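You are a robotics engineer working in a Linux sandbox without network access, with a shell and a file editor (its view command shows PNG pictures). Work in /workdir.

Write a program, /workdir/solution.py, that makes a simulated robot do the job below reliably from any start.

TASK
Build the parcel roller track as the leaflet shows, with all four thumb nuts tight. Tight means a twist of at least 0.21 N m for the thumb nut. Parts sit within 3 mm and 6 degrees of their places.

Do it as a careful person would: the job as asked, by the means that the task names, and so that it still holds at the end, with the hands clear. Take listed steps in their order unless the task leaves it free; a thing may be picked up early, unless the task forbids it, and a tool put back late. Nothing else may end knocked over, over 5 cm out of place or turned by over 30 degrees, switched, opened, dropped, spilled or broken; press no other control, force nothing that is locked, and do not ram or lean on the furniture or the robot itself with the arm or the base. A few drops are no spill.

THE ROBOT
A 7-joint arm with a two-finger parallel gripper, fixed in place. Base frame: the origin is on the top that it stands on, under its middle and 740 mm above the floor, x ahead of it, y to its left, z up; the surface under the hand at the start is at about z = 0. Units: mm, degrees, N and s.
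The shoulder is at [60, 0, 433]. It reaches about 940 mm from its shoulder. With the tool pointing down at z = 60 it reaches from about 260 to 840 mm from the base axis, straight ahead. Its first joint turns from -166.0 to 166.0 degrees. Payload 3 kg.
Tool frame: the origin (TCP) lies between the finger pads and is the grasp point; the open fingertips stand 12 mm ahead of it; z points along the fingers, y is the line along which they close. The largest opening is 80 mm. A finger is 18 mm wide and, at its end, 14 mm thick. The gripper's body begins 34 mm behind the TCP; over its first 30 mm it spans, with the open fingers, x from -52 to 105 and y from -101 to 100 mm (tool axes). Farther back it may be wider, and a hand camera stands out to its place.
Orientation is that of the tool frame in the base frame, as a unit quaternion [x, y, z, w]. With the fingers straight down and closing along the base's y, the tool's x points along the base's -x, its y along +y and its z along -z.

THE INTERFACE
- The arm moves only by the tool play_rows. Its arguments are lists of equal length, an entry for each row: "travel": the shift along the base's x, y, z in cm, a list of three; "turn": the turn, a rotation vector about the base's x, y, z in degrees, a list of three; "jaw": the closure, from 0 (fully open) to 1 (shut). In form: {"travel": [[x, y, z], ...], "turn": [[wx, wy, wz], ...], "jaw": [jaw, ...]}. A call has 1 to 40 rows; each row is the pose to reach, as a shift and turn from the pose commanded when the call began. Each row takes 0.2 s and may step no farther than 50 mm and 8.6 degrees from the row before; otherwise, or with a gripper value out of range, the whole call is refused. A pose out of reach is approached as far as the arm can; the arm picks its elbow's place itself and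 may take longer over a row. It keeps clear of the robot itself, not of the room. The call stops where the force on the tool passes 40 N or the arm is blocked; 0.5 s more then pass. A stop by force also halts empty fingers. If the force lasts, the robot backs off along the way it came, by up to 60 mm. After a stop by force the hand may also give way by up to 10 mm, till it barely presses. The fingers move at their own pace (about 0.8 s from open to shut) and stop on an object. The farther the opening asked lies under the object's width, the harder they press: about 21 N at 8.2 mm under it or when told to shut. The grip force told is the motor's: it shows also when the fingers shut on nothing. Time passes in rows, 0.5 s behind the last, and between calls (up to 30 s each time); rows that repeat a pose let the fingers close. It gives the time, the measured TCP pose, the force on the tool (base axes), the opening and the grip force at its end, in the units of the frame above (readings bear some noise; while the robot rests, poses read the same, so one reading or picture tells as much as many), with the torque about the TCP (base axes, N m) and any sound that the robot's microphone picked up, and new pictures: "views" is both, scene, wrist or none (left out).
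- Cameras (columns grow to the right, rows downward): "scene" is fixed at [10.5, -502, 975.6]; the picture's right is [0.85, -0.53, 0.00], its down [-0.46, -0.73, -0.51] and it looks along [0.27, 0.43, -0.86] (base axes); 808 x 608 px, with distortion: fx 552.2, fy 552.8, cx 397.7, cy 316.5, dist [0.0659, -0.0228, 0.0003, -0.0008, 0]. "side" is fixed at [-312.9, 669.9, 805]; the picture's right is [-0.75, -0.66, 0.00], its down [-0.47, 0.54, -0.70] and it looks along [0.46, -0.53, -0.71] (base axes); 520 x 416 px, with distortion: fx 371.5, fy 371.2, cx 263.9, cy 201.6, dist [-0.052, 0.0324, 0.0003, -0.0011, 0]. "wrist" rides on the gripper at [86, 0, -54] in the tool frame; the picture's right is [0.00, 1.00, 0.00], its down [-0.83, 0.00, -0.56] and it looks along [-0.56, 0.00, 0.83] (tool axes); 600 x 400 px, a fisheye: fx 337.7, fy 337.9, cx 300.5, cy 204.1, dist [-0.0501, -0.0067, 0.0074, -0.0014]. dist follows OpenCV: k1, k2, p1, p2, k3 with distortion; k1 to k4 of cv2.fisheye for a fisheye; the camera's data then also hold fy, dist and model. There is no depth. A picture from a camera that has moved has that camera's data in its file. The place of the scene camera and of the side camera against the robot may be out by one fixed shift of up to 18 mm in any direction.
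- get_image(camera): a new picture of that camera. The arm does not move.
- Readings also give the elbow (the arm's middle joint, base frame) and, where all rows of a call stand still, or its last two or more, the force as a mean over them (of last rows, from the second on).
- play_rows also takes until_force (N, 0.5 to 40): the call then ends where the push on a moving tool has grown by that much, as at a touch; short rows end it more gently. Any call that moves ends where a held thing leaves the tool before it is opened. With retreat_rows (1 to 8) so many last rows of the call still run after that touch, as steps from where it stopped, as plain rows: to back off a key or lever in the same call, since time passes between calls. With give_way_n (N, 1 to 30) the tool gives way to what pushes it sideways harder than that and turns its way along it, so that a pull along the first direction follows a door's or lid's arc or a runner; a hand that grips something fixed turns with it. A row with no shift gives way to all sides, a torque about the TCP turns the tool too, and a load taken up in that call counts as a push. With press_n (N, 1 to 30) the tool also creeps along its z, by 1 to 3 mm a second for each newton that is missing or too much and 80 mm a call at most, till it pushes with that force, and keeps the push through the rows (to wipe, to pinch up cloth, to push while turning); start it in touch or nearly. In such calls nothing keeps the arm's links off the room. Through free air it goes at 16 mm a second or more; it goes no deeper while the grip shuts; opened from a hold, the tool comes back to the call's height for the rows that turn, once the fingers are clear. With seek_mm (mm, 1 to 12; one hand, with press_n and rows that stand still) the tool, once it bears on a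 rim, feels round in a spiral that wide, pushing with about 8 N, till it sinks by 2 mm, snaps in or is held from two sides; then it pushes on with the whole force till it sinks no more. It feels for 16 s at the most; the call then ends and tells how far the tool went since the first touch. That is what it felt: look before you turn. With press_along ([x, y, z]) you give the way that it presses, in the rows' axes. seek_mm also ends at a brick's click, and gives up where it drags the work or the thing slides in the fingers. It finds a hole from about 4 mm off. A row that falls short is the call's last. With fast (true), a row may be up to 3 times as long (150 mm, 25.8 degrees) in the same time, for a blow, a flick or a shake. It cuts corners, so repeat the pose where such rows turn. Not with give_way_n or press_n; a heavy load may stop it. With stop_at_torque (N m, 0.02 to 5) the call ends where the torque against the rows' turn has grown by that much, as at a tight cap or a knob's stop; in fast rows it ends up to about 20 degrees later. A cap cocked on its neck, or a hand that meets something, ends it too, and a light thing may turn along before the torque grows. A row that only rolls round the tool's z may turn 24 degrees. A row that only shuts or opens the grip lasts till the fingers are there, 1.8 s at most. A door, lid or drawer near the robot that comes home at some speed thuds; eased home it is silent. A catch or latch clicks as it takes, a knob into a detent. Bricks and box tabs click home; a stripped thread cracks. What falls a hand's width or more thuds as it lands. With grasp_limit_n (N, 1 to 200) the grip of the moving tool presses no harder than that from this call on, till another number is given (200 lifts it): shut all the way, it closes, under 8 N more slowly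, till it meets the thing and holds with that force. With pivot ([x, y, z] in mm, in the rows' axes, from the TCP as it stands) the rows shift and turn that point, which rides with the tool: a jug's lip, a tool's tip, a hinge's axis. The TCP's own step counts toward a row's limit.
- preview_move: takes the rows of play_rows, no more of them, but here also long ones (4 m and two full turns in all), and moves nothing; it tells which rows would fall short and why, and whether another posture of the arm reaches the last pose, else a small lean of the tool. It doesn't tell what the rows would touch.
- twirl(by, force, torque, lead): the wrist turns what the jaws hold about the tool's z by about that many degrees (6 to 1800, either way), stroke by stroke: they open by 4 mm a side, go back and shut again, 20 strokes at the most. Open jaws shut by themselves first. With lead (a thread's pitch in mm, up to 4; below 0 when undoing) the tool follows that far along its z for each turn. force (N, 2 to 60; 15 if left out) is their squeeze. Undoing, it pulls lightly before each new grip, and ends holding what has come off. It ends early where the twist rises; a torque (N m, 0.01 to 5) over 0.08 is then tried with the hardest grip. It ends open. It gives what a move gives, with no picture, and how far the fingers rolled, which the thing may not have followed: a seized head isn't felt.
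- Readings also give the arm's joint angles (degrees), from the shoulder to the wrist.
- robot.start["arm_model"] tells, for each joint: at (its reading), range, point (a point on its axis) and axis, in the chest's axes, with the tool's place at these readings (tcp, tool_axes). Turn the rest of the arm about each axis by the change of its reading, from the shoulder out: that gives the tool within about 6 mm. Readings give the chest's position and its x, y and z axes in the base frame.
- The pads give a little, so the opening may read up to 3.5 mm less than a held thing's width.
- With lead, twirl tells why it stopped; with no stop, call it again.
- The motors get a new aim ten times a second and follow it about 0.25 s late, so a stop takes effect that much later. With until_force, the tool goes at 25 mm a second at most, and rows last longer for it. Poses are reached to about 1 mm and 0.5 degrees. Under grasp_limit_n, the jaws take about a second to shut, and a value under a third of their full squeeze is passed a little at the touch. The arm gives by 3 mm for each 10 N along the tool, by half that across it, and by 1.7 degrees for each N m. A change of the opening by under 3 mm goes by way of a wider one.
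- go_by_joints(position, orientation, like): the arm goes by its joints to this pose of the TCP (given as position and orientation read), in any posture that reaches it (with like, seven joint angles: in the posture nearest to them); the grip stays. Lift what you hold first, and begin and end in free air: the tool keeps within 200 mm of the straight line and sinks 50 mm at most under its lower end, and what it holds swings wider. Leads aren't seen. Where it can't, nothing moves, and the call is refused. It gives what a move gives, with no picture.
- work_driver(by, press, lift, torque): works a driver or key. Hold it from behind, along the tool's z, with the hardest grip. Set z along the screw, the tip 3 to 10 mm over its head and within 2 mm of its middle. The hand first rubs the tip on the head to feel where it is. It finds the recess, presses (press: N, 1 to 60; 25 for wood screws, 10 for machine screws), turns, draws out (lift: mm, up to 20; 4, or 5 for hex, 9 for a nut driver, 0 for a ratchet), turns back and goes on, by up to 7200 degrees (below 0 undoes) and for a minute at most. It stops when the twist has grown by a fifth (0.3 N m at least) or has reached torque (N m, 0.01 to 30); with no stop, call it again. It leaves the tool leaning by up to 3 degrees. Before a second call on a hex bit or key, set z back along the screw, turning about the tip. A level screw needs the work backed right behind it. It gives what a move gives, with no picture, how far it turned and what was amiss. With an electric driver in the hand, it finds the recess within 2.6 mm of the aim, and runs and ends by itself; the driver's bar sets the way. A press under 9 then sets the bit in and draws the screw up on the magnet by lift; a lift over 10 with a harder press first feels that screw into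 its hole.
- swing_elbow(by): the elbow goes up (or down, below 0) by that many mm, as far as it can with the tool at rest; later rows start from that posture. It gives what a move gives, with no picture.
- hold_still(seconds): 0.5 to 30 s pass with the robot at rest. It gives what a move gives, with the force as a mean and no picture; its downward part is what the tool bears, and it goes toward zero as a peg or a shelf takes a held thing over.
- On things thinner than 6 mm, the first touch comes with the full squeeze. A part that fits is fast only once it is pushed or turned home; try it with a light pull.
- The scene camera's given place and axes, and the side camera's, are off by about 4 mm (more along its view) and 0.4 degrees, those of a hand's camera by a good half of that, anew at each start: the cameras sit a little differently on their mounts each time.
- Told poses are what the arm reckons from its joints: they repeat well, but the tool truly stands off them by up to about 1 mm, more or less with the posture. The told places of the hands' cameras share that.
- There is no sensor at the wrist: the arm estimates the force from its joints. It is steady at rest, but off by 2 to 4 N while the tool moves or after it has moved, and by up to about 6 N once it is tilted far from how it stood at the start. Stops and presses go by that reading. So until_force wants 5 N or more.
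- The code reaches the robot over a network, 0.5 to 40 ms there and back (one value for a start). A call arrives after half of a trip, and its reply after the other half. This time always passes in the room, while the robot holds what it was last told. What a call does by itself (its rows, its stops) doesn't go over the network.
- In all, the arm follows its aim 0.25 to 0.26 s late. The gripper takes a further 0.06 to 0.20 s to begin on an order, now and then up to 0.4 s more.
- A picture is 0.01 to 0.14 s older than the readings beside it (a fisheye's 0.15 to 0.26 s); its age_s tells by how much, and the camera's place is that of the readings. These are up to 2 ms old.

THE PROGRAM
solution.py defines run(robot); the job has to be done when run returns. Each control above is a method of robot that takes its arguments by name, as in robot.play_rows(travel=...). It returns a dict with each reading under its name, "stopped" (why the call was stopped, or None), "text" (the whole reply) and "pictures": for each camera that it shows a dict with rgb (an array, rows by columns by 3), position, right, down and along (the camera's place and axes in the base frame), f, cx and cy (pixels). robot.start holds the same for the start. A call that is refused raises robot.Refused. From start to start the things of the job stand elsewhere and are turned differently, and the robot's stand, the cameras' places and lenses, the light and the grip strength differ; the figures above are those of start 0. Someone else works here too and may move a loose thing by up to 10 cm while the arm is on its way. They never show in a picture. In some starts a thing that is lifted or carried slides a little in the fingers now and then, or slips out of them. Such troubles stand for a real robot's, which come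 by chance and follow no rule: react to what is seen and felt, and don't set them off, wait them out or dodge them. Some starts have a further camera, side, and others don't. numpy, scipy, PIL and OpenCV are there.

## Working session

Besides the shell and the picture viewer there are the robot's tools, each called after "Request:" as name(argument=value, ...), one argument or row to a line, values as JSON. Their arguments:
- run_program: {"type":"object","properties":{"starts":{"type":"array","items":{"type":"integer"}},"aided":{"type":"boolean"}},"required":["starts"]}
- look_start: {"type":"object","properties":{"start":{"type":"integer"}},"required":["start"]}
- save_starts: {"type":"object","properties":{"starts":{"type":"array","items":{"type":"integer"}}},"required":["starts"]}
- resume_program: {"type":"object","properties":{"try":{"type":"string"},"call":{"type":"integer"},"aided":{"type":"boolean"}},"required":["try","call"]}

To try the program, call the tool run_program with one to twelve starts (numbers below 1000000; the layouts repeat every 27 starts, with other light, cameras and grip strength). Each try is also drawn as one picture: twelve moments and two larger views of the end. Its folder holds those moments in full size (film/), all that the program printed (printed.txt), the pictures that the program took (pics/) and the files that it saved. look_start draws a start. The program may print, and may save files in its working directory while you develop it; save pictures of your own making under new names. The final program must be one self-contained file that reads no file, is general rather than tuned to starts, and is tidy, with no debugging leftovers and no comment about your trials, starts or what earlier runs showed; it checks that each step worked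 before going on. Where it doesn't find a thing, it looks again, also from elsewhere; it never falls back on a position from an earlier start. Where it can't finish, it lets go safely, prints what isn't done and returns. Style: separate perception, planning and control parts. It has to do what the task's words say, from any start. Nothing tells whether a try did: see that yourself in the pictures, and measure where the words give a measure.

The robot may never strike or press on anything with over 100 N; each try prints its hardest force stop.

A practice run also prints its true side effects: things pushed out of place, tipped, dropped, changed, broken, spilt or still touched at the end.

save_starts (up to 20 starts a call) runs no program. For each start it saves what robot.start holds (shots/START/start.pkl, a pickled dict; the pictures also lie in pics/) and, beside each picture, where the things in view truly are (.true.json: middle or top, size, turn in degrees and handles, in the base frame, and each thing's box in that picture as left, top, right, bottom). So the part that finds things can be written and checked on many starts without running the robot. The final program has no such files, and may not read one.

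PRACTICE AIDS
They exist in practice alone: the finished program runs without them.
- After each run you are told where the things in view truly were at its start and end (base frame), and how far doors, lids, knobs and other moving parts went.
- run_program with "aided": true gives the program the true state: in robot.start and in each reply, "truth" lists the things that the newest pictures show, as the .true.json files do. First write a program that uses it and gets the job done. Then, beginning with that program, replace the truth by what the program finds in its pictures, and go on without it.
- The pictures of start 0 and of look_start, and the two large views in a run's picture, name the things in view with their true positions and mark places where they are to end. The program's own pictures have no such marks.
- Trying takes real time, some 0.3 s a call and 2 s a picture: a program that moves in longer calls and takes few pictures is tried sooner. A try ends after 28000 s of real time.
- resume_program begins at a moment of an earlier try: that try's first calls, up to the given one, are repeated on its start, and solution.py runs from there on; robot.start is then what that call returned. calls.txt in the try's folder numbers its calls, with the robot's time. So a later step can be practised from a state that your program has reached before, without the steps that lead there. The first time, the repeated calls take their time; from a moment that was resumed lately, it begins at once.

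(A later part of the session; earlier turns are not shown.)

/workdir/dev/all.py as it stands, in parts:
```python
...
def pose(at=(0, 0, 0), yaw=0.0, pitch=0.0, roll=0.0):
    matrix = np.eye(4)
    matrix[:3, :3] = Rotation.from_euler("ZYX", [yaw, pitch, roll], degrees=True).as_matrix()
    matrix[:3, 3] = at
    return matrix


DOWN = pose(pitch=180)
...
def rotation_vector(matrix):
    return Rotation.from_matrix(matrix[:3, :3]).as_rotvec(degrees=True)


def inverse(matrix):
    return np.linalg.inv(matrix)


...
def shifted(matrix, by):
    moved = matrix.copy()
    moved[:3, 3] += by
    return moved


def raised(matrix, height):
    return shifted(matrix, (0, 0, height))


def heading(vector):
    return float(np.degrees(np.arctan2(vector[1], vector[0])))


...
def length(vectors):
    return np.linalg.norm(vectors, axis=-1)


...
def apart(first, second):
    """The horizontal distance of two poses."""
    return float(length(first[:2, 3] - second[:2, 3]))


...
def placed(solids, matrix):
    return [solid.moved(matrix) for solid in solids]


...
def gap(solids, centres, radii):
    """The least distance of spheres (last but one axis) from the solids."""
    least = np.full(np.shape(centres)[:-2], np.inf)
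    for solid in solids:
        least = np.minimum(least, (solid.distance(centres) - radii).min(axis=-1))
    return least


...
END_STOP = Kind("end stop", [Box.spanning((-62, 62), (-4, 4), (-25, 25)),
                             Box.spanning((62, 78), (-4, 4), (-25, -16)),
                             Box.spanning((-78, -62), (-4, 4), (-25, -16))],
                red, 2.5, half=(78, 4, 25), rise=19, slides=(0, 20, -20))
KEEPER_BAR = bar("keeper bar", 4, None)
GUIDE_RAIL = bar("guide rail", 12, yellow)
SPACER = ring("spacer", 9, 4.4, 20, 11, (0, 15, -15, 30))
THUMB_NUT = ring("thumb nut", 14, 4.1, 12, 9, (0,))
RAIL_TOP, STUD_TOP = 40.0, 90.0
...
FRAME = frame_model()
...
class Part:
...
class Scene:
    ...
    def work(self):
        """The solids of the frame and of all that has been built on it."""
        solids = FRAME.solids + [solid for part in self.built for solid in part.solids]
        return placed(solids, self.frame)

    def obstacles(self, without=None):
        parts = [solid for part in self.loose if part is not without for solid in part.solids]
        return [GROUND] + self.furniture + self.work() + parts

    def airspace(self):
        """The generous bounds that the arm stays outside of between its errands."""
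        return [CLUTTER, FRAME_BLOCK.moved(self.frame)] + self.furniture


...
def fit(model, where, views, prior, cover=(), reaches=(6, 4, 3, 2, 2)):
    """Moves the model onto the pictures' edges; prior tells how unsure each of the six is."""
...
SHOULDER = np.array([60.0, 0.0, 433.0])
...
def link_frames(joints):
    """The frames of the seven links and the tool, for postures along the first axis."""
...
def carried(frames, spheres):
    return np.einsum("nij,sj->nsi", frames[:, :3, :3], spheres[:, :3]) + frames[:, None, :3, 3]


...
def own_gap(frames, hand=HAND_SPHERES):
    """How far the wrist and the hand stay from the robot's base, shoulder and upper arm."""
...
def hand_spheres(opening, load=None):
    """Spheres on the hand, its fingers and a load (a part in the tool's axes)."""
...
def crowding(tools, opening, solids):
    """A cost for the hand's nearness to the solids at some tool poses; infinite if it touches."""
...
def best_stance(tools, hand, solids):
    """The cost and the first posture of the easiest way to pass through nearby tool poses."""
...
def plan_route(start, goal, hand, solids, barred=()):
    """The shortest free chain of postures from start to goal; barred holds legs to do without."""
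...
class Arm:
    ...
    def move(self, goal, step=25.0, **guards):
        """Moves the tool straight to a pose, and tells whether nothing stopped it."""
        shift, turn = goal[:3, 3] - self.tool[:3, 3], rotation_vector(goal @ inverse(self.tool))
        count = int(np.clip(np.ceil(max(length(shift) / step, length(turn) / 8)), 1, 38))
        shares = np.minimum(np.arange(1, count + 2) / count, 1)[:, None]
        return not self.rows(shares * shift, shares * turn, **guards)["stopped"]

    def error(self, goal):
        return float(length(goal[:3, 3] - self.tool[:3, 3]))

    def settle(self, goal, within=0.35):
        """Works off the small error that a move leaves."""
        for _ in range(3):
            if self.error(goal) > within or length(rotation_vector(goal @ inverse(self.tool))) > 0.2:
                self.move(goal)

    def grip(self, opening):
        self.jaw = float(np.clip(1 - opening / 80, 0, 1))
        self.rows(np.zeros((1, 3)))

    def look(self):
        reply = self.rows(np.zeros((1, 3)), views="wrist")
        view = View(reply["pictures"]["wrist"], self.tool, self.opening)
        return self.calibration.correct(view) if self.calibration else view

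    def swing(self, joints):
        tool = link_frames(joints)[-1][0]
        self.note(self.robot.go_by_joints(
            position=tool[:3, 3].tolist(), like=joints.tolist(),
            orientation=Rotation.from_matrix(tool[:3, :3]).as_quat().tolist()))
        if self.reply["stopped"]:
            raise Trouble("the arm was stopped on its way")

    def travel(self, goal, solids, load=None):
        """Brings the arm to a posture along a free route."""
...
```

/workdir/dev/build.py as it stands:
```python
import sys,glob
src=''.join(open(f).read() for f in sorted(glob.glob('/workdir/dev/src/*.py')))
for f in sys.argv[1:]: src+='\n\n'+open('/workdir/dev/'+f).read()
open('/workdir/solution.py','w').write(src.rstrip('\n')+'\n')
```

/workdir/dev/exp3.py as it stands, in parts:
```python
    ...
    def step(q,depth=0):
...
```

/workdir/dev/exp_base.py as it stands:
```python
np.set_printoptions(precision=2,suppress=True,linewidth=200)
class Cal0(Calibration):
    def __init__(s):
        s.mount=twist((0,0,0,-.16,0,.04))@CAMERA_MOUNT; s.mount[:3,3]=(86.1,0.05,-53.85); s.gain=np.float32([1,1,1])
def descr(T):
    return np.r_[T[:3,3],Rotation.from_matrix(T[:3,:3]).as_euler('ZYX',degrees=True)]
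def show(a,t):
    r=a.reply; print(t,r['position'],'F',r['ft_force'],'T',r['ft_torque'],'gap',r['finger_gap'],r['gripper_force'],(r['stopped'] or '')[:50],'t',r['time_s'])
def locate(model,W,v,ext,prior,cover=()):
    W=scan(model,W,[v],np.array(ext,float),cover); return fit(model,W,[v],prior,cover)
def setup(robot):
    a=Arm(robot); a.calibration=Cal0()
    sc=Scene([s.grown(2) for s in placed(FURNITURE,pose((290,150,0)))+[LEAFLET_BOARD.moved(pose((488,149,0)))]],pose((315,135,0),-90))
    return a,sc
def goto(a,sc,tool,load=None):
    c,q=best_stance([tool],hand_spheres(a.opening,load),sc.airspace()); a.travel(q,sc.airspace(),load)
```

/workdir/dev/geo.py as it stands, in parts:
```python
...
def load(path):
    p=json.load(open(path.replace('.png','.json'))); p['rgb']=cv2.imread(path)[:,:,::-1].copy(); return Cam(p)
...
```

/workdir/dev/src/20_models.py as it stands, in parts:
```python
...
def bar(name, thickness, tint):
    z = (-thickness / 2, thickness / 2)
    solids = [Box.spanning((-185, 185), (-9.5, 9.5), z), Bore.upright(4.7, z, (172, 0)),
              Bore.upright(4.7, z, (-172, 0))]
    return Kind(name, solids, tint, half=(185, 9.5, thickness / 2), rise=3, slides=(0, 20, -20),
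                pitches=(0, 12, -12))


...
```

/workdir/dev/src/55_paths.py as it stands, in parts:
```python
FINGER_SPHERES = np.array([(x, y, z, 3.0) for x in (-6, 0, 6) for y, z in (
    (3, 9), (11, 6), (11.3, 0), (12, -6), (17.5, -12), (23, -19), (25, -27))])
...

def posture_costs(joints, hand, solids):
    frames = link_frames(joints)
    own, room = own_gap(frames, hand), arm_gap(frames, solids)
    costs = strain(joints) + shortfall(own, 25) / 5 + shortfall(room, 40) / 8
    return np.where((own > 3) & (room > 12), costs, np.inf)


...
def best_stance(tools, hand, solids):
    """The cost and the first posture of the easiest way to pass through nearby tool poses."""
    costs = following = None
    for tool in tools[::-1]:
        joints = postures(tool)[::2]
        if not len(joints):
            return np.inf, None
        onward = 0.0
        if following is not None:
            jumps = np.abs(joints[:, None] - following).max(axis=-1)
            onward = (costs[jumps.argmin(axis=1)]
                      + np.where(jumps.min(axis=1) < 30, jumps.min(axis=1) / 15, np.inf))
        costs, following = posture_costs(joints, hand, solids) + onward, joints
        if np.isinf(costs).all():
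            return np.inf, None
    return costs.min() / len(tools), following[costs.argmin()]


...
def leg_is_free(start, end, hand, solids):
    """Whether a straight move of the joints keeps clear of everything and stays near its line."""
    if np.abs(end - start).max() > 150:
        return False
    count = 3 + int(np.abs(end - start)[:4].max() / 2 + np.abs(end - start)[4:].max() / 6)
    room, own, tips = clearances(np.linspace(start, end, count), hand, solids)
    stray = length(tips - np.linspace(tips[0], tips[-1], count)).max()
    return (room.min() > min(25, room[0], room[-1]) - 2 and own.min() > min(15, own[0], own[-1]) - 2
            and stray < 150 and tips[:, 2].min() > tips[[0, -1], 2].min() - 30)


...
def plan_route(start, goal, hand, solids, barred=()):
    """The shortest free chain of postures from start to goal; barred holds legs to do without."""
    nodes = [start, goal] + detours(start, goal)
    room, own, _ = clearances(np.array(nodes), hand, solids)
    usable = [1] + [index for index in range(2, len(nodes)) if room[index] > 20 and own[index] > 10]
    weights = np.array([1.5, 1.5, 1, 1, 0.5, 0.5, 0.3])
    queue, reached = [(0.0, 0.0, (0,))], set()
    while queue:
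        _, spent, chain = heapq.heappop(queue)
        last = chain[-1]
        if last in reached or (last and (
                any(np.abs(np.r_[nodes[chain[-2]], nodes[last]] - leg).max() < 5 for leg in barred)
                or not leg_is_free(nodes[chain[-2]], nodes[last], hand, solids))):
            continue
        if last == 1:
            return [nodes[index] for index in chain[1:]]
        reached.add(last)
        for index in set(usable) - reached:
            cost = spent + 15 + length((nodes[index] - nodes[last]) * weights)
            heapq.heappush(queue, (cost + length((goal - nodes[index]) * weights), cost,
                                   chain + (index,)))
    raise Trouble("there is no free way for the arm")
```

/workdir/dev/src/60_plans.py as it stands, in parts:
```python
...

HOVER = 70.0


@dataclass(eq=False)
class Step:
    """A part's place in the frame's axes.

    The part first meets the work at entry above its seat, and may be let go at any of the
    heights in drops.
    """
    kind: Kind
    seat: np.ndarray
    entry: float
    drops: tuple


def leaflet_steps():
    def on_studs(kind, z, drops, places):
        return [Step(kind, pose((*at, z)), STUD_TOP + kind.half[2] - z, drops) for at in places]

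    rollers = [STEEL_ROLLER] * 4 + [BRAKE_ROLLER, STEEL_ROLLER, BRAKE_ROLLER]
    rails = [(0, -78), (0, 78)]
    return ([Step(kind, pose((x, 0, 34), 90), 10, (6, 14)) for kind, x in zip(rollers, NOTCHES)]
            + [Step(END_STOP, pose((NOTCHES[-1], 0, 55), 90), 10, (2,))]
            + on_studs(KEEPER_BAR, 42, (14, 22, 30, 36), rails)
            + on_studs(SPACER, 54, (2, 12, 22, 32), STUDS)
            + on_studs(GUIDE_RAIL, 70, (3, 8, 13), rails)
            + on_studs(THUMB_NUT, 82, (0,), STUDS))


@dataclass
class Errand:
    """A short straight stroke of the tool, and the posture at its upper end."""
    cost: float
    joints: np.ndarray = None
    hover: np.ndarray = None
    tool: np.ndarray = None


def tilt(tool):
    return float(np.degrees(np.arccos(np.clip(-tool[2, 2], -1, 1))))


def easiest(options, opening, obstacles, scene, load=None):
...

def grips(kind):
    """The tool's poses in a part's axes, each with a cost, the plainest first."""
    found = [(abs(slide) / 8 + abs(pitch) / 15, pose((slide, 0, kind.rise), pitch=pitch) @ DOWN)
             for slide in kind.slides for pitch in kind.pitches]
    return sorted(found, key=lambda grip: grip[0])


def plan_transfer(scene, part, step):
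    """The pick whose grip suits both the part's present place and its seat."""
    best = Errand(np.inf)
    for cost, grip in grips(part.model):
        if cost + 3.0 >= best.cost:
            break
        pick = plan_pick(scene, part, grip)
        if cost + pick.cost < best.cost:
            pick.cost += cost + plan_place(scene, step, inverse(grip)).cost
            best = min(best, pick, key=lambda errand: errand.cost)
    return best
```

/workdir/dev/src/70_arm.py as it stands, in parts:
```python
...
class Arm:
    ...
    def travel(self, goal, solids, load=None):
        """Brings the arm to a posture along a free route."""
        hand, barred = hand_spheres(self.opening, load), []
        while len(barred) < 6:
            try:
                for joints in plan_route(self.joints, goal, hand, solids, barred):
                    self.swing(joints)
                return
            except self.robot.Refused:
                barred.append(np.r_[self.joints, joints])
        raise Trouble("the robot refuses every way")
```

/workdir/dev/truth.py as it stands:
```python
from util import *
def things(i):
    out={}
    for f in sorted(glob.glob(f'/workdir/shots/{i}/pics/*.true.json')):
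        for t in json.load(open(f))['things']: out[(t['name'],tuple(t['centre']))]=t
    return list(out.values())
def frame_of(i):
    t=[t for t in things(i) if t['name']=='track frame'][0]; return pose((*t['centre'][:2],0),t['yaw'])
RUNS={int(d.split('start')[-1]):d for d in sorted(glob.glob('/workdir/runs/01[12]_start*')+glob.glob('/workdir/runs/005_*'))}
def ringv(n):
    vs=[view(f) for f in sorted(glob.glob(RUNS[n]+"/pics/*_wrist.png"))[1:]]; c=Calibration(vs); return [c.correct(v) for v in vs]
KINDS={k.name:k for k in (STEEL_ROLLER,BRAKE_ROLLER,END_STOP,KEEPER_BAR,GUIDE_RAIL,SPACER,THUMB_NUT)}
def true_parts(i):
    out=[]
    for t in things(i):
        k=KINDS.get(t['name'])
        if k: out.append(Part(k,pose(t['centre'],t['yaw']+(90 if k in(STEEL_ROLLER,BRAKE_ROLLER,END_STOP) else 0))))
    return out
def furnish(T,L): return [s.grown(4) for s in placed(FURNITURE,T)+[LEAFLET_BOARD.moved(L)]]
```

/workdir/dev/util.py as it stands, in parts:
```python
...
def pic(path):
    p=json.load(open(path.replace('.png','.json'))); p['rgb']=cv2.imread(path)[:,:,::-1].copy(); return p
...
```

Request:
run_program(
  starts=[0],
)

```text
start 0: the program ran to its end; ended at 178 s after 115 calls; force stops 4, the hardest at 46 N; side effects: none; picture: runs/016_start0/film.png
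truly, at the start (base frame, mm): track frame middle [315.0, 135.0, 45.0], turned -90.0 degrees; steel roller middle [93.0, 267.0, 15.0], turned 166.0 degrees; steel roller middle [260.0, 450.0, 23.0], turned 0.0 degrees; steel roller middle [65.0, 454.0, 15.0], turned -20.0 degrees; steel roller middle [360.0, 450.0, 23.0], turned 0.0 degrees; brake roller middle [460.0, 450.0, 23.0], turned 0.0 degrees; steel roller middle [410.0, 450.0, 23.0], turned 0.0 degrees; brake roller middle [606.0, 499.0, 15.0], turned 113.0 degrees; end stop middle [335.0, 590.0, 33.0], turned -90.0 degrees; keeper bar middle [370.0, -92.0, 20.0], turned 0.0 degrees; guide rail middle [370.0, -176.0, 24.0], turned 0.0 degrees; keeper bar middle [370.0, -134.0, 20.0], turned 0.0 degrees; guide rail middle [370.0, -218.0, 24.0], turned 0.0 degrees; spacer middle [612.0, -312.0, 10.0], turned 106.0 degrees; spacer middle [144.0, -360.0, 10.0], turned -75.0 degrees; spacer middle [347.0, -298.0, 18.0], turned 135.0 degrees
truly, at the end (base frame, mm): track frame middle [317.0, 135.0, 45.0], turned -89.0 degrees; steel roller middle [93.0, 267.0, 15.0], turned 166.0 degrees; steel roller middle [260.0, 450.0, 23.0], turned 0.0 degrees; steel roller middle [65.0, 454.0, 15.0], turned -20.0 degrees; steel roller middle [360.0, 450.0, 23.0], turned 0.0 degrees; brake roller middle [460.0, 450.0, 23.0], turned 0.0 degrees; steel roller middle [410.0, 450.0, 23.0], turned 0.0 degrees; brake roller middle [606.0, 499.0, 15.0], turned 113.0 degrees; end stop middle [335.0, 590.0, 33.0], turned -90.0 degrees; keeper bar middle [370.0, -92.0, 20.0], turned 0.0 degrees; guide rail middle [370.0, -176.0, 24.0], turned 0.0 degrees; keeper bar middle [370.0, -134.0, 20.0], turned 0.0 degrees; guide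 rail middle [373.0, -219.0, 24.0], turned 0.0 degrees; spacer middle [612.0, -312.0, 10.0], turned 106.0 degrees; spacer middle [144.0, -360.0, 10.0], turned -75.0 degrees; spacer middle [347.0, -298.0, 18.0], turned 135.0 degrees
keeper bar 0 [371.7, -133.8, 73.7] F [0.1, 0.1, -1.5] T [-0.05, -0.01, -0.02] gap 18.3 21.1  t 16.8
   [-0.   -0.77 -0.28 -0.42  0.03 -0.  ] 0.67 [0.01 0.09 0.47 0.01 0.47 0.09]
   [-0.   -0.75 -0.3  -0.41  0.06 -0.  ] 0.68 [0.01 0.09 0.47 0.01 0.47 0.09]
keeper bar 60 [429.5, -134.8, 73.8] F [0.7, -0.6, 0.3] T [0.08, 0.13, -0.12] gap 18.3 21.4  t 44.9
   [-0.    0.02 -0.39 -0.1  -0.   -0.  ] 0.66 [0.01 0.16 0.71 0.01 0.37 0.08]
   [ 0.    0.02 -0.39 -0.11 -0.08  0.  ] 0.64 [0.01 0.17 0.71 0.01 0.37 0.08]
keeper bar 110 [479.5, -134.8, 73.7] F [0.8, 0.1, 0.2] T [-0.03, 0.04, -0.15] gap 0.0 16.0  t 72.8
   [-0.01  2.78 -2.24 -0.89 10.72 -0.1 ] 0.34 [0.01 0.45 0.99 0.01 0.61 0.17]
   [-0.01  2.83 -2.24 -0.98 11.61 -0.11] 0.35 [0.01 0.46 0.99 0.01 0.65 0.18]
empty [479.5, -134.1, 84.1] F [-0.1, -0.1, 0.0] T [0.06, 0.21, -0.08] gap 28.1 0.0  t 91.3
guide rail 0 [369.5, -218.0, 78.3] F [-0.3, -0.2, -0.9] T [0.06, 0.0, 0.07] gap 18.7 20.7  t 103.4
   [-0.   -0.27 -0.31  0.08  0.01 -0.  ] 0.68 [0.01 0.1  0.48 0.01 0.47 0.1 ]
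   [ 0.   -0.31 -0.18  0.15  0.17  0.  ] 0.68 [0.01 0.1  0.48 0.01 0.47 0.1 ]
guide rail 60 [429.6, -218.4, 77.7] F [-0.1, -0.2, -1.0] T [0.04, 0.04, -0.01] gap 18.7 20.1  t 131.6
   [-0.   -0.13 -0.32 -0.06 -0.13 -0.  ] 0.65 [0.01 0.2  0.75 0.01 0.38 0.1 ]
   [-0.   -0.06 -0.31 -0.11 -0.17 -0.  ] 0.64 [0.01 0.2  0.74 0.01 0.36 0.09]
guide rail 110 [479.6, -219.1, 77.6] F [-0.5, -0.2, -0.9] T [0.0, -0.02, -0.01] gap 18.7 20.9  t 159.0
   [-0.01 -0.66  1.71  0.1   2.12  0.  ] 0.34 [0.01 0.5  0.95 0.01 0.36 0.18]
   [-0.02 -0.55  1.65  0.05  2.09  0.  ] 0.35 [0.01 0.5  0.95 0.01 0.35 0.18]
empty [478.9, -219.2, 92.5] F [0.4, 0.5, -0.2] T [0.04, 0.25, -0.18] gap 27.7 0.0  t 177.5
```

```bash
cd /workdir/dev
sed -i 's/rise=3, slides=(0, 20, -20),$/rise=4,/; s/^                pitches=(0, 12, -12))/                slides=(0, 22, -22, 45, -45, 65, -65), pitches=(0, 12, -12))/' src/20_models.py
python3 - <<'E'
from truth import *
p=pic('/workdir/start0/pics/000_scene.png')
K=np.array([[p['f'],0,p['cx']],[0,p['fy'],p['cy']],[0,0,1]])
for u,z in (((444,284),8),((458,437),16),((530,476),8),((585,418),8),((365,492),12),((418,509),12),((606,356),12),((494,417),20)):
    x,y=cv2.undistortPoints(np.array([[u]],float),K,np.array(p['dist']))[0,0]; d=x*np.array(p['right'])+y*np.array(p['down'])+np.array(p['along']); print((p['position']+d*(z-p['position'][2])/d[2]).round())
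E
```

```text
[445.   2.   8.]
[ 274. -286.   16.]
[ 341. -407.    8.]
[ 493. -378.    8.]
[  86. -279.   12.]
[ 147. -350.   12.]
[ 611. -306.   12.]
[ 350. -292.   20.]
```

```bash
cd /workdir/dev; python3 - <<'E'
s=open('src/60_plans.py').read()
s=s.replace('HOVER = 70.0\n','BACK_OFF, LIFT_OFF = 55.0, 25.0\n')
a=s.index('@dataclass\nclass Errand'); b=s.index('def grips(')
s=s[:a]+'''@dataclass
class Errand:
    """A short stroke of the tool from hover to tool; joints is the posture at hover."""
    cost: float = np.inf
    hover: np.ndarray = None
    tool: np.ndarray = None
    joints: np.ndarray = None
    seat: np.ndarray = None
    drop: float = 0.0


def tilt(tool):
    return float(np.degrees(np.arccos(np.clip(-tool[2, 2], -1, 1))))


def easiest(errands, opening, obstacles, scene, load=None):
    """The best of some errands, with its posture filled in."""
    for errand in errands:
        rise = errand.hover[:3, 3] - errand.tool[:3, 3]
        way = [shifted(errand.tool, share * rise) for share in (1, 0.6, 0.3, 0.12, 0)]
        errand.cost += crowding(way, opening, obstacles)
    best, hand = Errand(), hand_spheres(opening, load)
    for errand in sorted(errands, key=lambda errand: errand.cost):
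        if errand.cost + 0.7 >= best.cost:
            break
        effort, errand.joints = best_stance([errand.hover, errand.tool], hand, scene.airspace())
        errand.cost += effort
        best = min(best, errand, key=lambda errand: errand.cost)
    return best


def approach_opening(kind):
    return kind.width + (6 if kind.half[0] > 50 and kind.width > 25 else 9)


def plan_pick(scene, part, grip):
    tools = [part.where @ twin @ grip for twin in part.model.twins]
    errands = [Errand(tilt(tool) / 12, raised(tool @ pose((0, 0, -BACK_OFF)), LIFT_OFF), tool)
               for tool in tools if tilt(tool) < 50]
    return easiest(errands, approach_opening(part.model), scene.obstacles(part), scene)


def plan_place(scene, step, held):
    """The stroke that brings a held part (its pose in the tool's axes) down to its seat."""
    errands = []
    hover = STUD_TOP + 22 + step.kind.half[2] - step.seat[2, 3]
    for twin, drop in itertools.product(step.kind.twins, step.drops):
        if twin[2, 2] > 0.999:
            seated = scene.frame @ step.seat @ twin @ inverse(held)
            errands.append(Errand((drop - step.drops[0]) / 15, raised(seated, hover),
                                  raised(seated, drop), seat=step.seat @ twin, drop=drop))
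    return easiest(errands, step.kind.width + 4, scene.obstacles(), scene, Part(step.kind, held))


'''+s[b:]
s=s.replace('best = Errand(np.inf)','best = Errand()')
s=s.replace('''        if cost + pick.cost < best.cost:
''','''        if cost + pick.cost < best.cost:
            pick.seat = inverse(grip)
''')
open('src/60_plans.py','w').write(s)
E
cat > exp7.py <<'E'
def pick(a,sc,part,step):
    m=part.model
    for k in range(2):
        e=plan_transfer(sc,part,step); a.grip(approach_opening(m)); a.travel(e.joints,sc.airspace()); v=a.look()
        ring=m.half[0]<20; ext=(8,8,0,0,0,0) if ring else (0 if m.half[0]>100 else 4,4,0,0,0,2)
        f=locate(m,part.where,v,ext,(3,3,.3,0,0,0) if ring else (.1 if m.half[0]>100 else 3,3,.3,0,0,2)); d=f.where@inverse(part.where); moved=apart(f.where,part.where); part.where=f.where
        print(m.name,descr(f.where),round(f.support,2),'cost',round(e.cost,1),e.joints.round())
        if moved<8: break
    T=d@e.tool; a.move(T@pose((0,0,-BACK_OFF))); a.move(T,step=5,until_force=8); 
    if a.error(T)>2: show(a,'blocked')
    a.settle(T); a.grip(0); held=e.seat.copy(); held[:3,3]=(inverse(a.tool)@part.where)[:3,3]*(1,0,1)
    a.move(raised(T,LIFT_OFF)); a.move(d@e.hover); sc.loose.remove(part); print('  gap',a.opening)
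    return held
def sight(a,sc,m,held,t):
    v=a.look(); long=m.half[0]>100; ring=m.half[0]<20
    g=fit(m,v.tool@held,[v],(.01 if long else 2,.5,1,.01 if not ring else .3,1,.01 if ring else .5))
    f=locate(FRAME,sc.frame,v,(3,3,0,0,0,1),(3,3,1,.15,.15,1),placed(m.solids,g.where)+sc.work()[len(FRAME.solids):])
    print(' ',t,'hand',descr(inverse(v.tool@held)@g.where),round(g.support,2),'frame',descr(f.where),round(f.support,2),f.spread[[0,1,5]])
    sc.frame=pose((*f.where[:2,3],0),heading(f.where[:3,0]))
    return inverse(v.tool)@g.where,f.where
def place(a,sc,step,held):
    m=step.kind; e=plan_place(sc,step,held); a.travel(e.joints,sc.airspace(),Part(m,held)); print('  place',round(e.cost,1),e.joints.round(),e.drop)
    held,F=sight(a,sc,m,held,'hover'); at=lambda h: raised(F@e.seat,h)@inverse(held)
    T=at(max(step.entry+4,e.drop)); a.move(T); a.settle(T); print('  err',T[:3,3]-a.tool[:3,3],rotation_vector(T@inverse(a.tool)))
    held,F=sight(a,sc,m,held,'entry'); T=at(max(step.entry+4,e.drop)); print('  corr',T[:3,3]-a.tool[:3,3],rotation_vector(T@inverse(a.tool))); a.settle(T)
    T=at(e.drop); a.move(T,step=2,until_force=6); show(a,f'  down left {a.tool[2,3]-T[2,3]:.1f}')
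    sight(a,sc,m,held,'down')
    return e
def release(a,sc,step,e):
    a.grip(step.kind.width+4); a.move(raised(a.tool,e.hover[2,3]-a.tool[2,3])); a.look(); sc.built.append(Part(step.kind,step.seat))
def parts0():
    return [Part(END_STOP,pose((335,590,33),0))]+[Part(KEEPER_BAR,pose((370,y,20))) for y in (-134,-92)]+[Part(GUIDE_RAIL,pose((370,y,24))) for y in (-176,-218)]+[Part(SPACER,pose(c)) for c in ((612,-312,10),(144,-360,10),(347,-298,18),(84,-286,10))]+[Part(THUMB_NUT,pose(c)) for c in ((443,-5,6),(339,-414,6),(491,-385,6),(272,-293,14))]
def run(robot):
    a,sc=setup(robot); steps=leaflet_steps(); sc.built=[Part(s.kind,s.seat) for s in steps[:4]]; sc.loose=parts0()
    e=place(a,sc,steps[4],inverse(DOWN)@pose((0,0,-2))); release(a,sc,steps[4],e)
    for st in steps[7:17]:
        p=[p for p in sc.loose if p.model is st.kind][0]
        e=place(a,sc,st,pick(a,sc,p,st))
        if st.kind is THUMB_NUT: return
        release(a,sc,st,e)
E
python3 build.py exp_base.py exp7.py
```

```text
(no output)
```

Request:
resume_program(
  try="006_start0",
  call=84,
)

```text
start 0: the program crashed; ended at 124 s after 12 calls; force stops 0; side effects: track roller is still touched; picture: runs/017_start0/film.png
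truly, at the start (base frame, mm): track frame middle [315.0, 135.0, 45.0], turned -90.0 degrees; steel roller middle [93.0, 267.0, 15.0], turned 166.0 degrees; steel roller middle [260.0, 450.0, 23.0], turned 0.0 degrees; steel roller middle [65.0, 454.0, 15.0], turned -20.0 degrees; steel roller middle [360.0, 450.0, 23.0], turned 0.0 degrees; brake roller middle [460.0, 450.0, 23.0], turned 0.0 degrees; steel roller middle [410.0, 450.0, 23.0], turned 0.0 degrees; brake roller middle [606.0, 499.0, 15.0], turned 113.0 degrees; end stop middle [335.0, 590.0, 33.0], turned -90.0 degrees; keeper bar middle [370.0, -92.0, 20.0], turned 0.0 degrees; guide rail middle [370.0, -176.0, 24.0], turned 0.0 degrees; keeper bar middle [370.0, -134.0, 20.0], turned 0.0 degrees; guide rail middle [370.0, -218.0, 24.0], turned 0.0 degrees; spacer middle [612.0, -312.0, 10.0], turned 106.0 degrees; spacer middle [144.0, -360.0, 10.0], turned -75.0 degrees; spacer middle [347.0, -298.0, 18.0], turned 135.0 degrees
truly, at the end (base frame, mm): track frame middle [315.0, 135.0, 45.0], turned -90.0 degrees; steel roller middle [93.0, 267.0, 15.0], turned 166.0 degrees; steel roller middle [314.0, 275.0, 34.0], turned -90.0 degrees; steel roller middle [313.0, 150.0, 34.0], turned -90.0 degrees; steel roller middle [314.0, 233.0, 34.0], turned -90.0 degrees; brake roller middle [492.0, 209.0, 326.0], turned 28.0 degrees; steel roller middle [313.0, 192.0, 34.0], turned -90.0 degrees; brake roller middle [606.0, 499.0, 15.0], turned 113.0 degrees; end stop middle [335.0, 590.0, 33.0], turned -90.0 degrees; keeper bar middle [370.0, -92.0, 20.0], turned 0.0 degrees; guide rail middle [370.0, -176.0, 24.0], turned 0.0 degrees; keeper bar middle [370.0, -134.0, 20.0], turned 0.0 degrees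; guide rail middle [370.0, -218.0, 24.0], turned 0.0 degrees; spacer middle [612.0, -312.0, 10.0], turned 106.0 degrees; spacer middle [144.0, -360.0, 10.0], turned -75.0 degrees; spacer middle [347.0, -298.0, 18.0], turned 135.0 degrees
Traceback (most recent call last):
  File "solution.py", line 1184, in run
    e=place(a,sc,steps[4],inverse(DOWN)@pose((0,0,-2))); release(a,sc,steps[4],e)
  File "solution.py", line 1171, in place
    m=step.kind; e=plan_place(sc,step,held); a.travel(e.joints,sc.airspace(),Part(m,held)); print('  place',round(e.cost,1),e.joints.round(),e.drop)
                                             ~~~~~~~~^^^^^^^^^^^^^^^^^^^^^^^^^^^^^^^^^^^^^
  File "solution.py", line 1127, in travel
    raise Trouble("the robot refuses every way")
<run_path>.Trouble: the robot refuses every way
```

```bash
cd /workdir/dev; tail -14 ../runs/017_start0/calls.txt; wc -l ../solution.py; python3 - <<'E'
s=open('src/70_arm.py').read()
s=s.replace('''            except self.robot.Refused:
''','''            except self.robot.Refused:
                print("refused", self.joints.round(), joints.round())  # DEBUG
''')
open('src/70_arm.py','w').write(s)
E
sed -i 's/e=place(a,sc,steps\[4\],inverse(DOWN)@pose((0,0,-2)));/e=place(a,sc,steps[4],inverse(DOWN)@pose((0,0,-2)));/' exp7.py; python3 build.py exp_base.py exp7.py
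```

```text
77 107.1 s play_rows
78 109.9 s go_by_joints
79 111.2 s play_rows
80 111.9 s play_rows
81 113.5 s play_rows
82 114.6 s play_rows
83 115.3 s play_rows
84 117.2 s play_rows
85 119.3 s go_by_joints
86 120.4 s go_by_joints
87 121.3 s go_by_joints
88 122.3 s go_by_joints
89 123.2 s go_by_joints
90 124.1 s go_by_joints
1189 ../solution.py
```

Request:
resume_program(
  try="006_start0",
  call=84,
)

```text
start 0: the program crashed; ended at 124 s after 12 calls; force stops 0; side effects: track roller is still touched; picture: runs/018_start0/film.png
truly, at the start (base frame, mm): track frame middle [315.0, 135.0, 45.0], turned -90.0 degrees; steel roller middle [93.0, 267.0, 15.0], turned 166.0 degrees; steel roller middle [260.0, 450.0, 23.0], turned 0.0 degrees; steel roller middle [65.0, 454.0, 15.0], turned -20.0 degrees; steel roller middle [360.0, 450.0, 23.0], turned 0.0 degrees; brake roller middle [460.0, 450.0, 23.0], turned 0.0 degrees; steel roller middle [410.0, 450.0, 23.0], turned 0.0 degrees; brake roller middle [606.0, 499.0, 15.0], turned 113.0 degrees; end stop middle [335.0, 590.0, 33.0], turned -90.0 degrees; keeper bar middle [370.0, -92.0, 20.0], turned 0.0 degrees; guide rail middle [370.0, -176.0, 24.0], turned 0.0 degrees; keeper bar middle [370.0, -134.0, 20.0], turned 0.0 degrees; guide rail middle [370.0, -218.0, 24.0], turned 0.0 degrees; spacer middle [612.0, -312.0, 10.0], turned 106.0 degrees; spacer middle [144.0, -360.0, 10.0], turned -75.0 degrees; spacer middle [347.0, -298.0, 18.0], turned 135.0 degrees
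truly, at the end (base frame, mm): track frame middle [315.0, 135.0, 45.0], turned -90.0 degrees; steel roller middle [93.0, 267.0, 15.0], turned 166.0 degrees; steel roller middle [314.0, 275.0, 34.0], turned -90.0 degrees; steel roller middle [313.0, 150.0, 34.0], turned -90.0 degrees; steel roller middle [314.0, 233.0, 34.0], turned -90.0 degrees; brake roller middle [492.0, 209.0, 326.0], turned 28.0 degrees; steel roller middle [313.0, 192.0, 34.0], turned -90.0 degrees; brake roller middle [606.0, 499.0, 15.0], turned 113.0 degrees; end stop middle [335.0, 590.0, 33.0], turned -90.0 degrees; keeper bar middle [370.0, -92.0, 20.0], turned 0.0 degrees; guide rail middle [370.0, -176.0, 24.0], turned 0.0 degrees; keeper bar middle [370.0, -134.0, 20.0], turned 0.0 degrees; guide rail middle [370.0, -218.0, 24.0], turned 0.0 degrees; spacer middle [612.0, -312.0, 10.0], turned 106.0 degrees; spacer middle [144.0, -360.0, 10.0], turned -75.0 degrees; spacer middle [347.0, -298.0, 18.0], turned 135.0 degrees
refused [ 36.  -3.   0. 139.  -0.  44. -65.] [  4.  23.  32. 152. 125. -14. -92.]
refused [ 36.  -3.  -0. 139.  -0.  44. -78.] [  4.  23.  32. 152. 125. -14. -92.]
refused [ 36.  -3.  -0. 139.  -0.  44. -85.] [  4.  23.  32. 152. 125. -14. -92.]
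refused [ 36.  -3.  -0. 139.  -0.  44. -92.] [  4.  23.  32. 152. 125. -14. -92.]
refused [ 32.  -3.  -3. 139.  -0.  44. -91.] [  4.  23.  32. 152. 125. -14. -92.]
refused [ 31.  -3.  -5. 139.  -0.  44. -91.] [  4.  23.  32. 152. 125. -14. -92.]
Traceback (most recent call last):
  File "solution.py", line 1185, in run
    e=place(a,sc,steps[4],inverse(DOWN)@pose((0,0,-2))); release(a,sc,steps[4],e)
  File "solution.py", line 1172, in place
    m=step.kind; e=plan_place(sc,step,held); a.travel(e.joints,sc.airspace(),Part(m,held)); print('  place',round(e.cost,1),e.joints.round(),e.drop)
                                             ~~~~~~~~^^^^^^^^^^^^^^^^^^^^^^^^^^^^^^^^^^^^^
  File "solution.py", line 1128, in travel
    raise Trouble("the robot refuses every way")
<run_path>.Trouble: the robot refuses every way
```

```bash
cd /workdir/dev; cat > exp8.py <<'E'
import pickle
def run(robot):
    a,sc=setup(robot); rng=np.random.default_rng(0); log=[]; a.grip(20); hand=hand_spheres(20)
    for k in range(70):
        r=rng.uniform(165,300) if k%3 else rng.uniform(300,600); az=rng.uniform(-20,70)
        T=pose(SHOULDER*(1,1,0),az)@pose((r,0,rng.uniform(125,150)),rng.uniform(0,360),rng.choice([0,0,15,-15]))@DOWN
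        if gap(sc.airspace(),carried(T[None],hand),hand[:,3])[0]<10: continue
        c,q=best_stance([T],hand,sc.airspace())
        if q is None: continue
        try: route=plan_route(a.joints,q,hand,sc.airspace())
        except Trouble: log.append((a.joints,q,None,'noroute')); continue
        for j in route:
            q0=a.joints
            try: a.swing(j); log.append((q0,j,a.joints,a.reply['time_s']))
            except robot.Refused as e: log.append((q0,j,None,str(e))); break
    pickle.dump(log,open('log.pkl','wb'))
E
python3 build.py exp_base.py exp8.py
```

```text
(no output)
```

Request:
run_program(
  starts=[0],
)

```text
start 0: the program ran to its end; ended at 341 s after 120 calls; force stops 0; side effects: none; picture: runs/019_start0/film.png
truly, at the start (base frame, mm): track frame middle [315.0, 135.0, 45.0], turned -90.0 degrees; steel roller middle [93.0, 267.0, 15.0], turned 166.0 degrees; steel roller middle [260.0, 450.0, 23.0], turned 0.0 degrees; steel roller middle [65.0, 454.0, 15.0], turned -20.0 degrees; steel roller middle [360.0, 450.0, 23.0], turned 0.0 degrees; brake roller middle [460.0, 450.0, 23.0], turned 0.0 degrees; steel roller middle [410.0, 450.0, 23.0], turned 0.0 degrees; brake roller middle [606.0, 499.0, 15.0], turned 113.0 degrees; end stop middle [335.0, 590.0, 33.0], turned -90.0 degrees; keeper bar middle [370.0, -92.0, 20.0], turned 0.0 degrees; guide rail middle [370.0, -176.0, 24.0], turned 0.0 degrees; keeper bar middle [370.0, -134.0, 20.0], turned 0.0 degrees; guide rail middle [370.0, -218.0, 24.0], turned 0.0 degrees; spacer middle [612.0, -312.0, 10.0], turned 106.0 degrees; spacer middle [144.0, -360.0, 10.0], turned -75.0 degrees; spacer middle [347.0, -298.0, 18.0], turned 135.0 degrees
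truly, at the end (base frame, mm): track frame middle [315.0, 135.0, 45.0], turned -90.0 degrees; steel roller middle [93.0, 267.0, 15.0], turned 166.0 degrees; steel roller middle [260.0, 450.0, 23.0], turned 0.0 degrees; steel roller middle [65.0, 454.0, 15.0], turned -20.0 degrees; steel roller middle [360.0, 450.0, 23.0], turned 0.0 degrees; brake roller middle [460.0, 450.0, 23.0], turned 0.0 degrees; steel roller middle [410.0, 450.0, 23.0], turned 0.0 degrees; brake roller middle [606.0, 499.0, 15.0], turned 113.0 degrees; end stop middle [335.0, 590.0, 33.0], turned -90.0 degrees; keeper bar middle [370.0, -92.0, 20.0], turned 0.0 degrees; guide rail middle [370.0, -176.0, 24.0], turned 0.0 degrees; keeper bar middle [370.0, -134.0, 20.0], turned 0.0 degrees; guide rail middle [370.0, -218.0, 24.0], turned 0.0 degrees; spacer middle [612.0, -312.0, 10.0], turned 106.0 degrees; spacer middle [144.0, -360.0, 10.0], turned -75.0 degrees; spacer middle [347.0, -298.0, 18.0], turned 135.0 degrees
```

```bash
cd /workdir/dev; cat > t13.py <<'E'
from truth import *
import sys
log=pickle.load(open(glob.glob(f'/workdir/runs/{sys.argv[1]}_start0/**/log.pkl',recursive=True)[0],'rb'))
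print(len(log),set(l[3] for l in log if l[2] is None))
for q0,q1,got,t in log:
    J=np.linspace(q0,q1,30); fr=link_frames(J); own=own_gap(fr); tips=fr[-1][:,:3,3]
    bad=got is None or np.abs(got-q1).max()>6
    if bad or abs(q1[4]-q0[4])>100:
        print('BAD' if bad else 'ok ',q0.round().astype(int),q1.round().astype(int),None if got is None else round(np.abs(got-q1).max()),'own',round(own.min()),round(own[-1]),'stray',round(length(tips-np.linspace(tips[0],tips[-1],30)).max()),'sink',round(tips[[0,-1],2].min()-tips[:,2].min()),'tilt',round(max(map(tilt,fr[-1]))),t if t=='noroute' else '')
E
python3 t13.py 019
```

```text
119 {'it found no way there; nothing moved'}
ok  [ 56  12   0 163  44  18  11] [ 13  -5  -4 150 -98  15  65] 1 own 96 161 stray 63 sink 0 tilt 40 
ok  [  12   17   -6  160 -148   -4   90] [ 38   7  -2 170   2  18   0] 2 own 52 81 stray 60 sink 0 tilt 15 
ok  [ 41  35   0 118  33  26  82] [  41   -5   -4  150 -100   15   46] 1 own 162 162 stray 38 sink 0 tilt 40 
BAD [  41   -5   -4  150 -100   15   46] [  41   13   -9  164 -152   -4   28] None own 8 8 stray 37 sink 0 tilt 40 
BAD [ 120   15  -57  162 -148   -1   24] [  64   -1  -35  160  -48   12 -100] 8 own 54 110 stray 63 sink 0 tilt 18 
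BAD [ 72  -1 -43 160 -48  12 -99] [  67   23  -22  159   20  -10 -148] 16 own 102 140 stray 23 sink 0 tilt 15 
BAD [  68   23  -27  160    4  -10 -135] [ -15   22   24  146  147  -16 -172] 12 own 112 112 stray 108 sink 0 tilt 17 
BAD [   9   10    1  160  144    6 -156] [  9  -5   0 150  95  15 -91] 6 own 80 223 stray 21 sink 0 tilt 39 
BAD [ -9  18   2 148  38  22  37] [  27   -5    1  150  102   15 -103] 8 own 213 213 stray 32 sink 0 tilt 40 
BAD [  19   -5    9  150  102   16 -102] [  27   14    2  165  154   -1 -174] None own 8 8 stray 39 sink 0 tilt 40 
ok  [  19   -5    9  150  102   16 -102] [  7  -3   0 139   0  44  26] 4 own 222 281 stray 48 sink 0 tilt 40 
BAD [  3  -3   4 139   1  44  26] [ -49   22   24  159 -131   -8   26] 7 own 57 57 stray 124 sink 2 tilt 20 
BAD [ -17   19    3  147 -136  -21   45] [ 16  21 -22 159   2 -11  31] 13 own 117 145 stray 87 sink 0 tilt 18 
BAD [ 18  22 -27 159 -10 -11  41] [  68   -5   -7  150 -102   15    9] 6 own 137 160 stray 94 sink 0 tilt 40 
ok  [  70   27  -16  146 -154  -25   -9] [ 70  -5  -8 150 -51  15  13] 1 own 70 179 stray 79 sink 0 tilt 28 
ok  [ 69  -5  -7 150 -50  15  12] [ 76  10  -5 163  70  17  24] 4 own 66 66 stray 24 sink 0 tilt 27 
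ok  [  26    5    1  148    0   28 -149] [  34   23    0  159 -105  -14 -188] 3 own 54 55 stray 77 sink 1 tilt 15 
BAD [ 47  15   3 164 -71   1 103] [ 33  -5  -9 150 -49  15  21] 7 own 52 180 stray 44 sink 0 tilt 27 
BAD [ 26  -5  -2 150 -47  14  19] [ 33  -5  -9 150 -98  15 -61] 9 own 158 158 stray 3 sink 0 tilt 39 
BAD [ 24  -5   0 150 -99  14 -60] [  33   22  -18  147 -149  -13 -146] 12 own 97 97 stray 36 sink 0 tilt 39 
BAD [  30   23  -13  146 -159  -13 -134] [  26    7   -2  169 -155   12 -185] None own 16 16 stray 7 sink 0 tilt 15 
ok  [  30   23  -13  146 -159  -13 -134] [  30   -5   -6  150  -52   15 -144] 1 own 98 177 stray 61 sink 0 tilt 29 
ok  [  39   -3   -5  139    0   44 -149] [  59   15   -4  152  148    3 -149] 3 own 78 78 stray 93 sink 0 tilt 31 
BAD [  45   -5   -4  150  -49   15 -165] [  49   22  -16  156 -152  -19 -197] None own 7 7 stray 75 sink 1 tilt 27 
BAD [  42   -5    2  150  -50   15 -105] [  44   15   -1  164 -154   -1   18] None own 11 11 stray 53 sink 0 tilt 28 
ok  [  42   -5    2  150  -50   15 -105] [   5   11    0  164   66   16 -164] 4 own 111 111 stray 66 sink 0 tilt 28 
BAD [   3    8   -2  159   44   22 -145] [ 106   22  -20  160  124   -8 -194] 11 own 53 53 stray 69 sink 8 tilt 15 
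ok  [ 51  21   2 141   5  33   9] [ 46  -5 -11 150 -98  15  61] 1 own 156 156 stray 37 sink 0 tilt 39 
ok  [  48   16  -25  155 -144  -12   83] [ 62  -3   0 139   0  44  16] 1 own 77 281 stray 130 sink 0 tilt 27 
BAD [ 61  -3   1 139   0  44  16] [109  21 -25 150 147 -12 -60] 14 own 86 86 stray 115 sink 0 tilt 26 
BAD [130  27 -35 160 147   0 -48] [  62   -3    0  139    0   44 -122] 12 own 35 281 stray 129 sink 4 tilt 22 
ok  [  -4   -5    2  150 -100   15 -107] [-15 -20   0 157   0  44 -66] 0 own 154 190 stray 52 sink 0 tilt 40 
ok  [-15 -20   0 157   0  44 -66] [-27  23  21 146 147 -15  64] 2 own 132 132 stray 121 sink 0 tilt 27 
ok  [-28  23  22 146 146 -15  66] [ 27 -20   0 157   0  44 -38] 2 own 132 190 stray 143 sink 0 tilt 26 
ok  [  20   25  -19  142 -150  -16 -172] [ 37 -20   0 157   0  44 -35] 1 own 135 190 stray 137 sink 0 tilt 28 
BAD [  10   23  -16  146 -151  -13  -96] [  10   -5   -8  150 -100   15  -53] 6 own 109 159 stray 35 sink 0 tilt 40 
BAD [  16   -5  -14  150 -100   16  -53] [ 10  -5  -8 150 -50  15 -12] 6 own 152 179 stray 3 sink 0 tilt 40 
ok  [ 16  -5 -14 150 -51  16 -11] [ 56  16  -8 163  69   2  30] 2 own 103 103 stray 75 sink 0 tilt 27 
ok  [ 54  16  -6 164  69   2  29] [ 46  -5 -10 150 -49  15  45] 1 own 102 180 stray 48 sink 0 tilt 27 
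ok  [ 47  -5 -11 150 -48  15  44] [  46   24  -21  143 -148  -16   76] 4 own 91 91 stray 62 sink 0 tilt 28 
BAD [  56   -5   -3  150   98   15 -120] [  55   20   -4  160  149  -15 -186] None own 18 18 stray 51 sink 0 tilt 39 
ok  [  56   -5   -3  150   98   15 -120] [ 34  -5  -1 150 -51  15 -81] 5 own 178 178 stray 25 sink 0 tilt 39 
ok  [ 29  -5   5 150 -51  14 -81] [  34   15   -1  164 -154   -1    0] 6 own 32 32 stray 53 sink 0 tilt 28 
BAD [  48   16  -56  158 -160   -4 -145] [  35   15  -41  168 -157    8 -146] None own 11 11 stray 2 sink 0 tilt 15 
BAD [ 60  -3  -5 139   0  44  54] [  24   22    4  159 -147  -14    2] None own 18 18 stray 135 sink 4 tilt 23 
ok  [ 60  -3  -5 139   0  44  54] [ 36  24  22 143 149 -17  64] 3 own 98 98 stray 122 sink 0 tilt 29 
BAD [ 34  24  24 144 146 -17  67] [ 70  25  -6 142 137 -18 -46] 6 own 69 110 stray 10 sink 4 tilt 15 
BAD [ 66  -5   0 150  43  15   7] [ 99  -5 -21 150 -51  15 -17] 8 own 174 174 stray 15 sink 0 tilt 27 
BAD [ 91  -5 -14 150 -50  14 -17] [  99   15  -42  164 -153    5   30] 6 own 34 34 stray 45 sink 0 tilt 27 
ok  [  95   14  -40  165 -150    6   23] [ 52  -3   0 139   0  44 -45] 0 own 33 281 stray 79 sink 0 tilt 30 
BAD [ 52  -3   0 139   0  44 -45] [ -21   17   26  159  127   -9 -113] 9 own 48 48 stray 147 sink 0 tilt 23 
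ok  [ -23   17   29  161  119   -9 -104] [ 23  -3   0 139   0  44   0] 1 own 47 281 stray 104 sink 0 tilt 22 
BAD [ 61  29  -4 131   5  20 103] [101  -5 -15 150  98  15 -46] 6 own 203 203 stray 36 sink 0 tilt 40 
ok  [ 104   19  -32  155  147    6 -121] [  56   -3    0  139    0   44 -153] 0 own 46 281 stray 90 sink 0 tilt 28 
ok  [  56   -3    0  139    0   44 -153] [  42   23  -24  144 -149  -18 -185] 3 own 112 112 stray 138 sink 0 tilt 29 
ok  [ 17  -3  -1 139   0  44 -26] [ -24   18   28  159  124  -10 -137] 4 own 66 66 stray 104 sink 0 tilt 23 
BAD [  11   16   21  159  140   -9 -172] [ 42  -3   0 139   0  44 -72] 13 own 70 281 stray 110 sink 0 tilt 26 
BAD [ 38  -3   3 139   0  44 -75] [  13   20    4  160 -148  -14 -176] None own 15 15 stray 132 sink 4 tilt 23 
BAD [ 38  -3   3 139   0  44 -75] [ 41  -5  -2 150 -51  15 -46] 8 own 179 179 stray 25 sink 0 tilt 28 
ok  [ 33  -5   6 150 -50  14 -47] [  41   23   -4  147 -153  -24   12] 1 own 88 88 stray 78 sink 0 tilt 29 
```

```bash
cd /workdir/dev; python3 - <<'E'
s=open('src/55_paths.py').read()
s=s.replace('def posture_costs(joints, hand, solids):','def posture_costs(joints, hand, solids, berth):')
s=s.replace('(own > 3) &','(own > berth) &')
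s=s.replace('''        costs, following = posture_costs(joints, hand, solids) + onward, joints
''','''        berth = OWN_BERTH if tool is tools[0] else 3
        costs, following = posture_costs(joints, hand, solids, berth) + onward, joints
''')
s=s.replace('min(15, own[0], own[-1])','min(OWN_BERTH, own[0], own[-1])').replace('own[index] > 10]','own[index] > OWN_BERTH]')
s=s.replace('FINGER_SPHERES = np','OWN_BERTH = 28.0  # go_by_joints wants about this much room between the hand and the robot\nFINGER_SPHERES = np')
open('src/55_paths.py','w').write(s)
E
python3 build.py exp_base.py exp7.py
```

```text
(no output)
```

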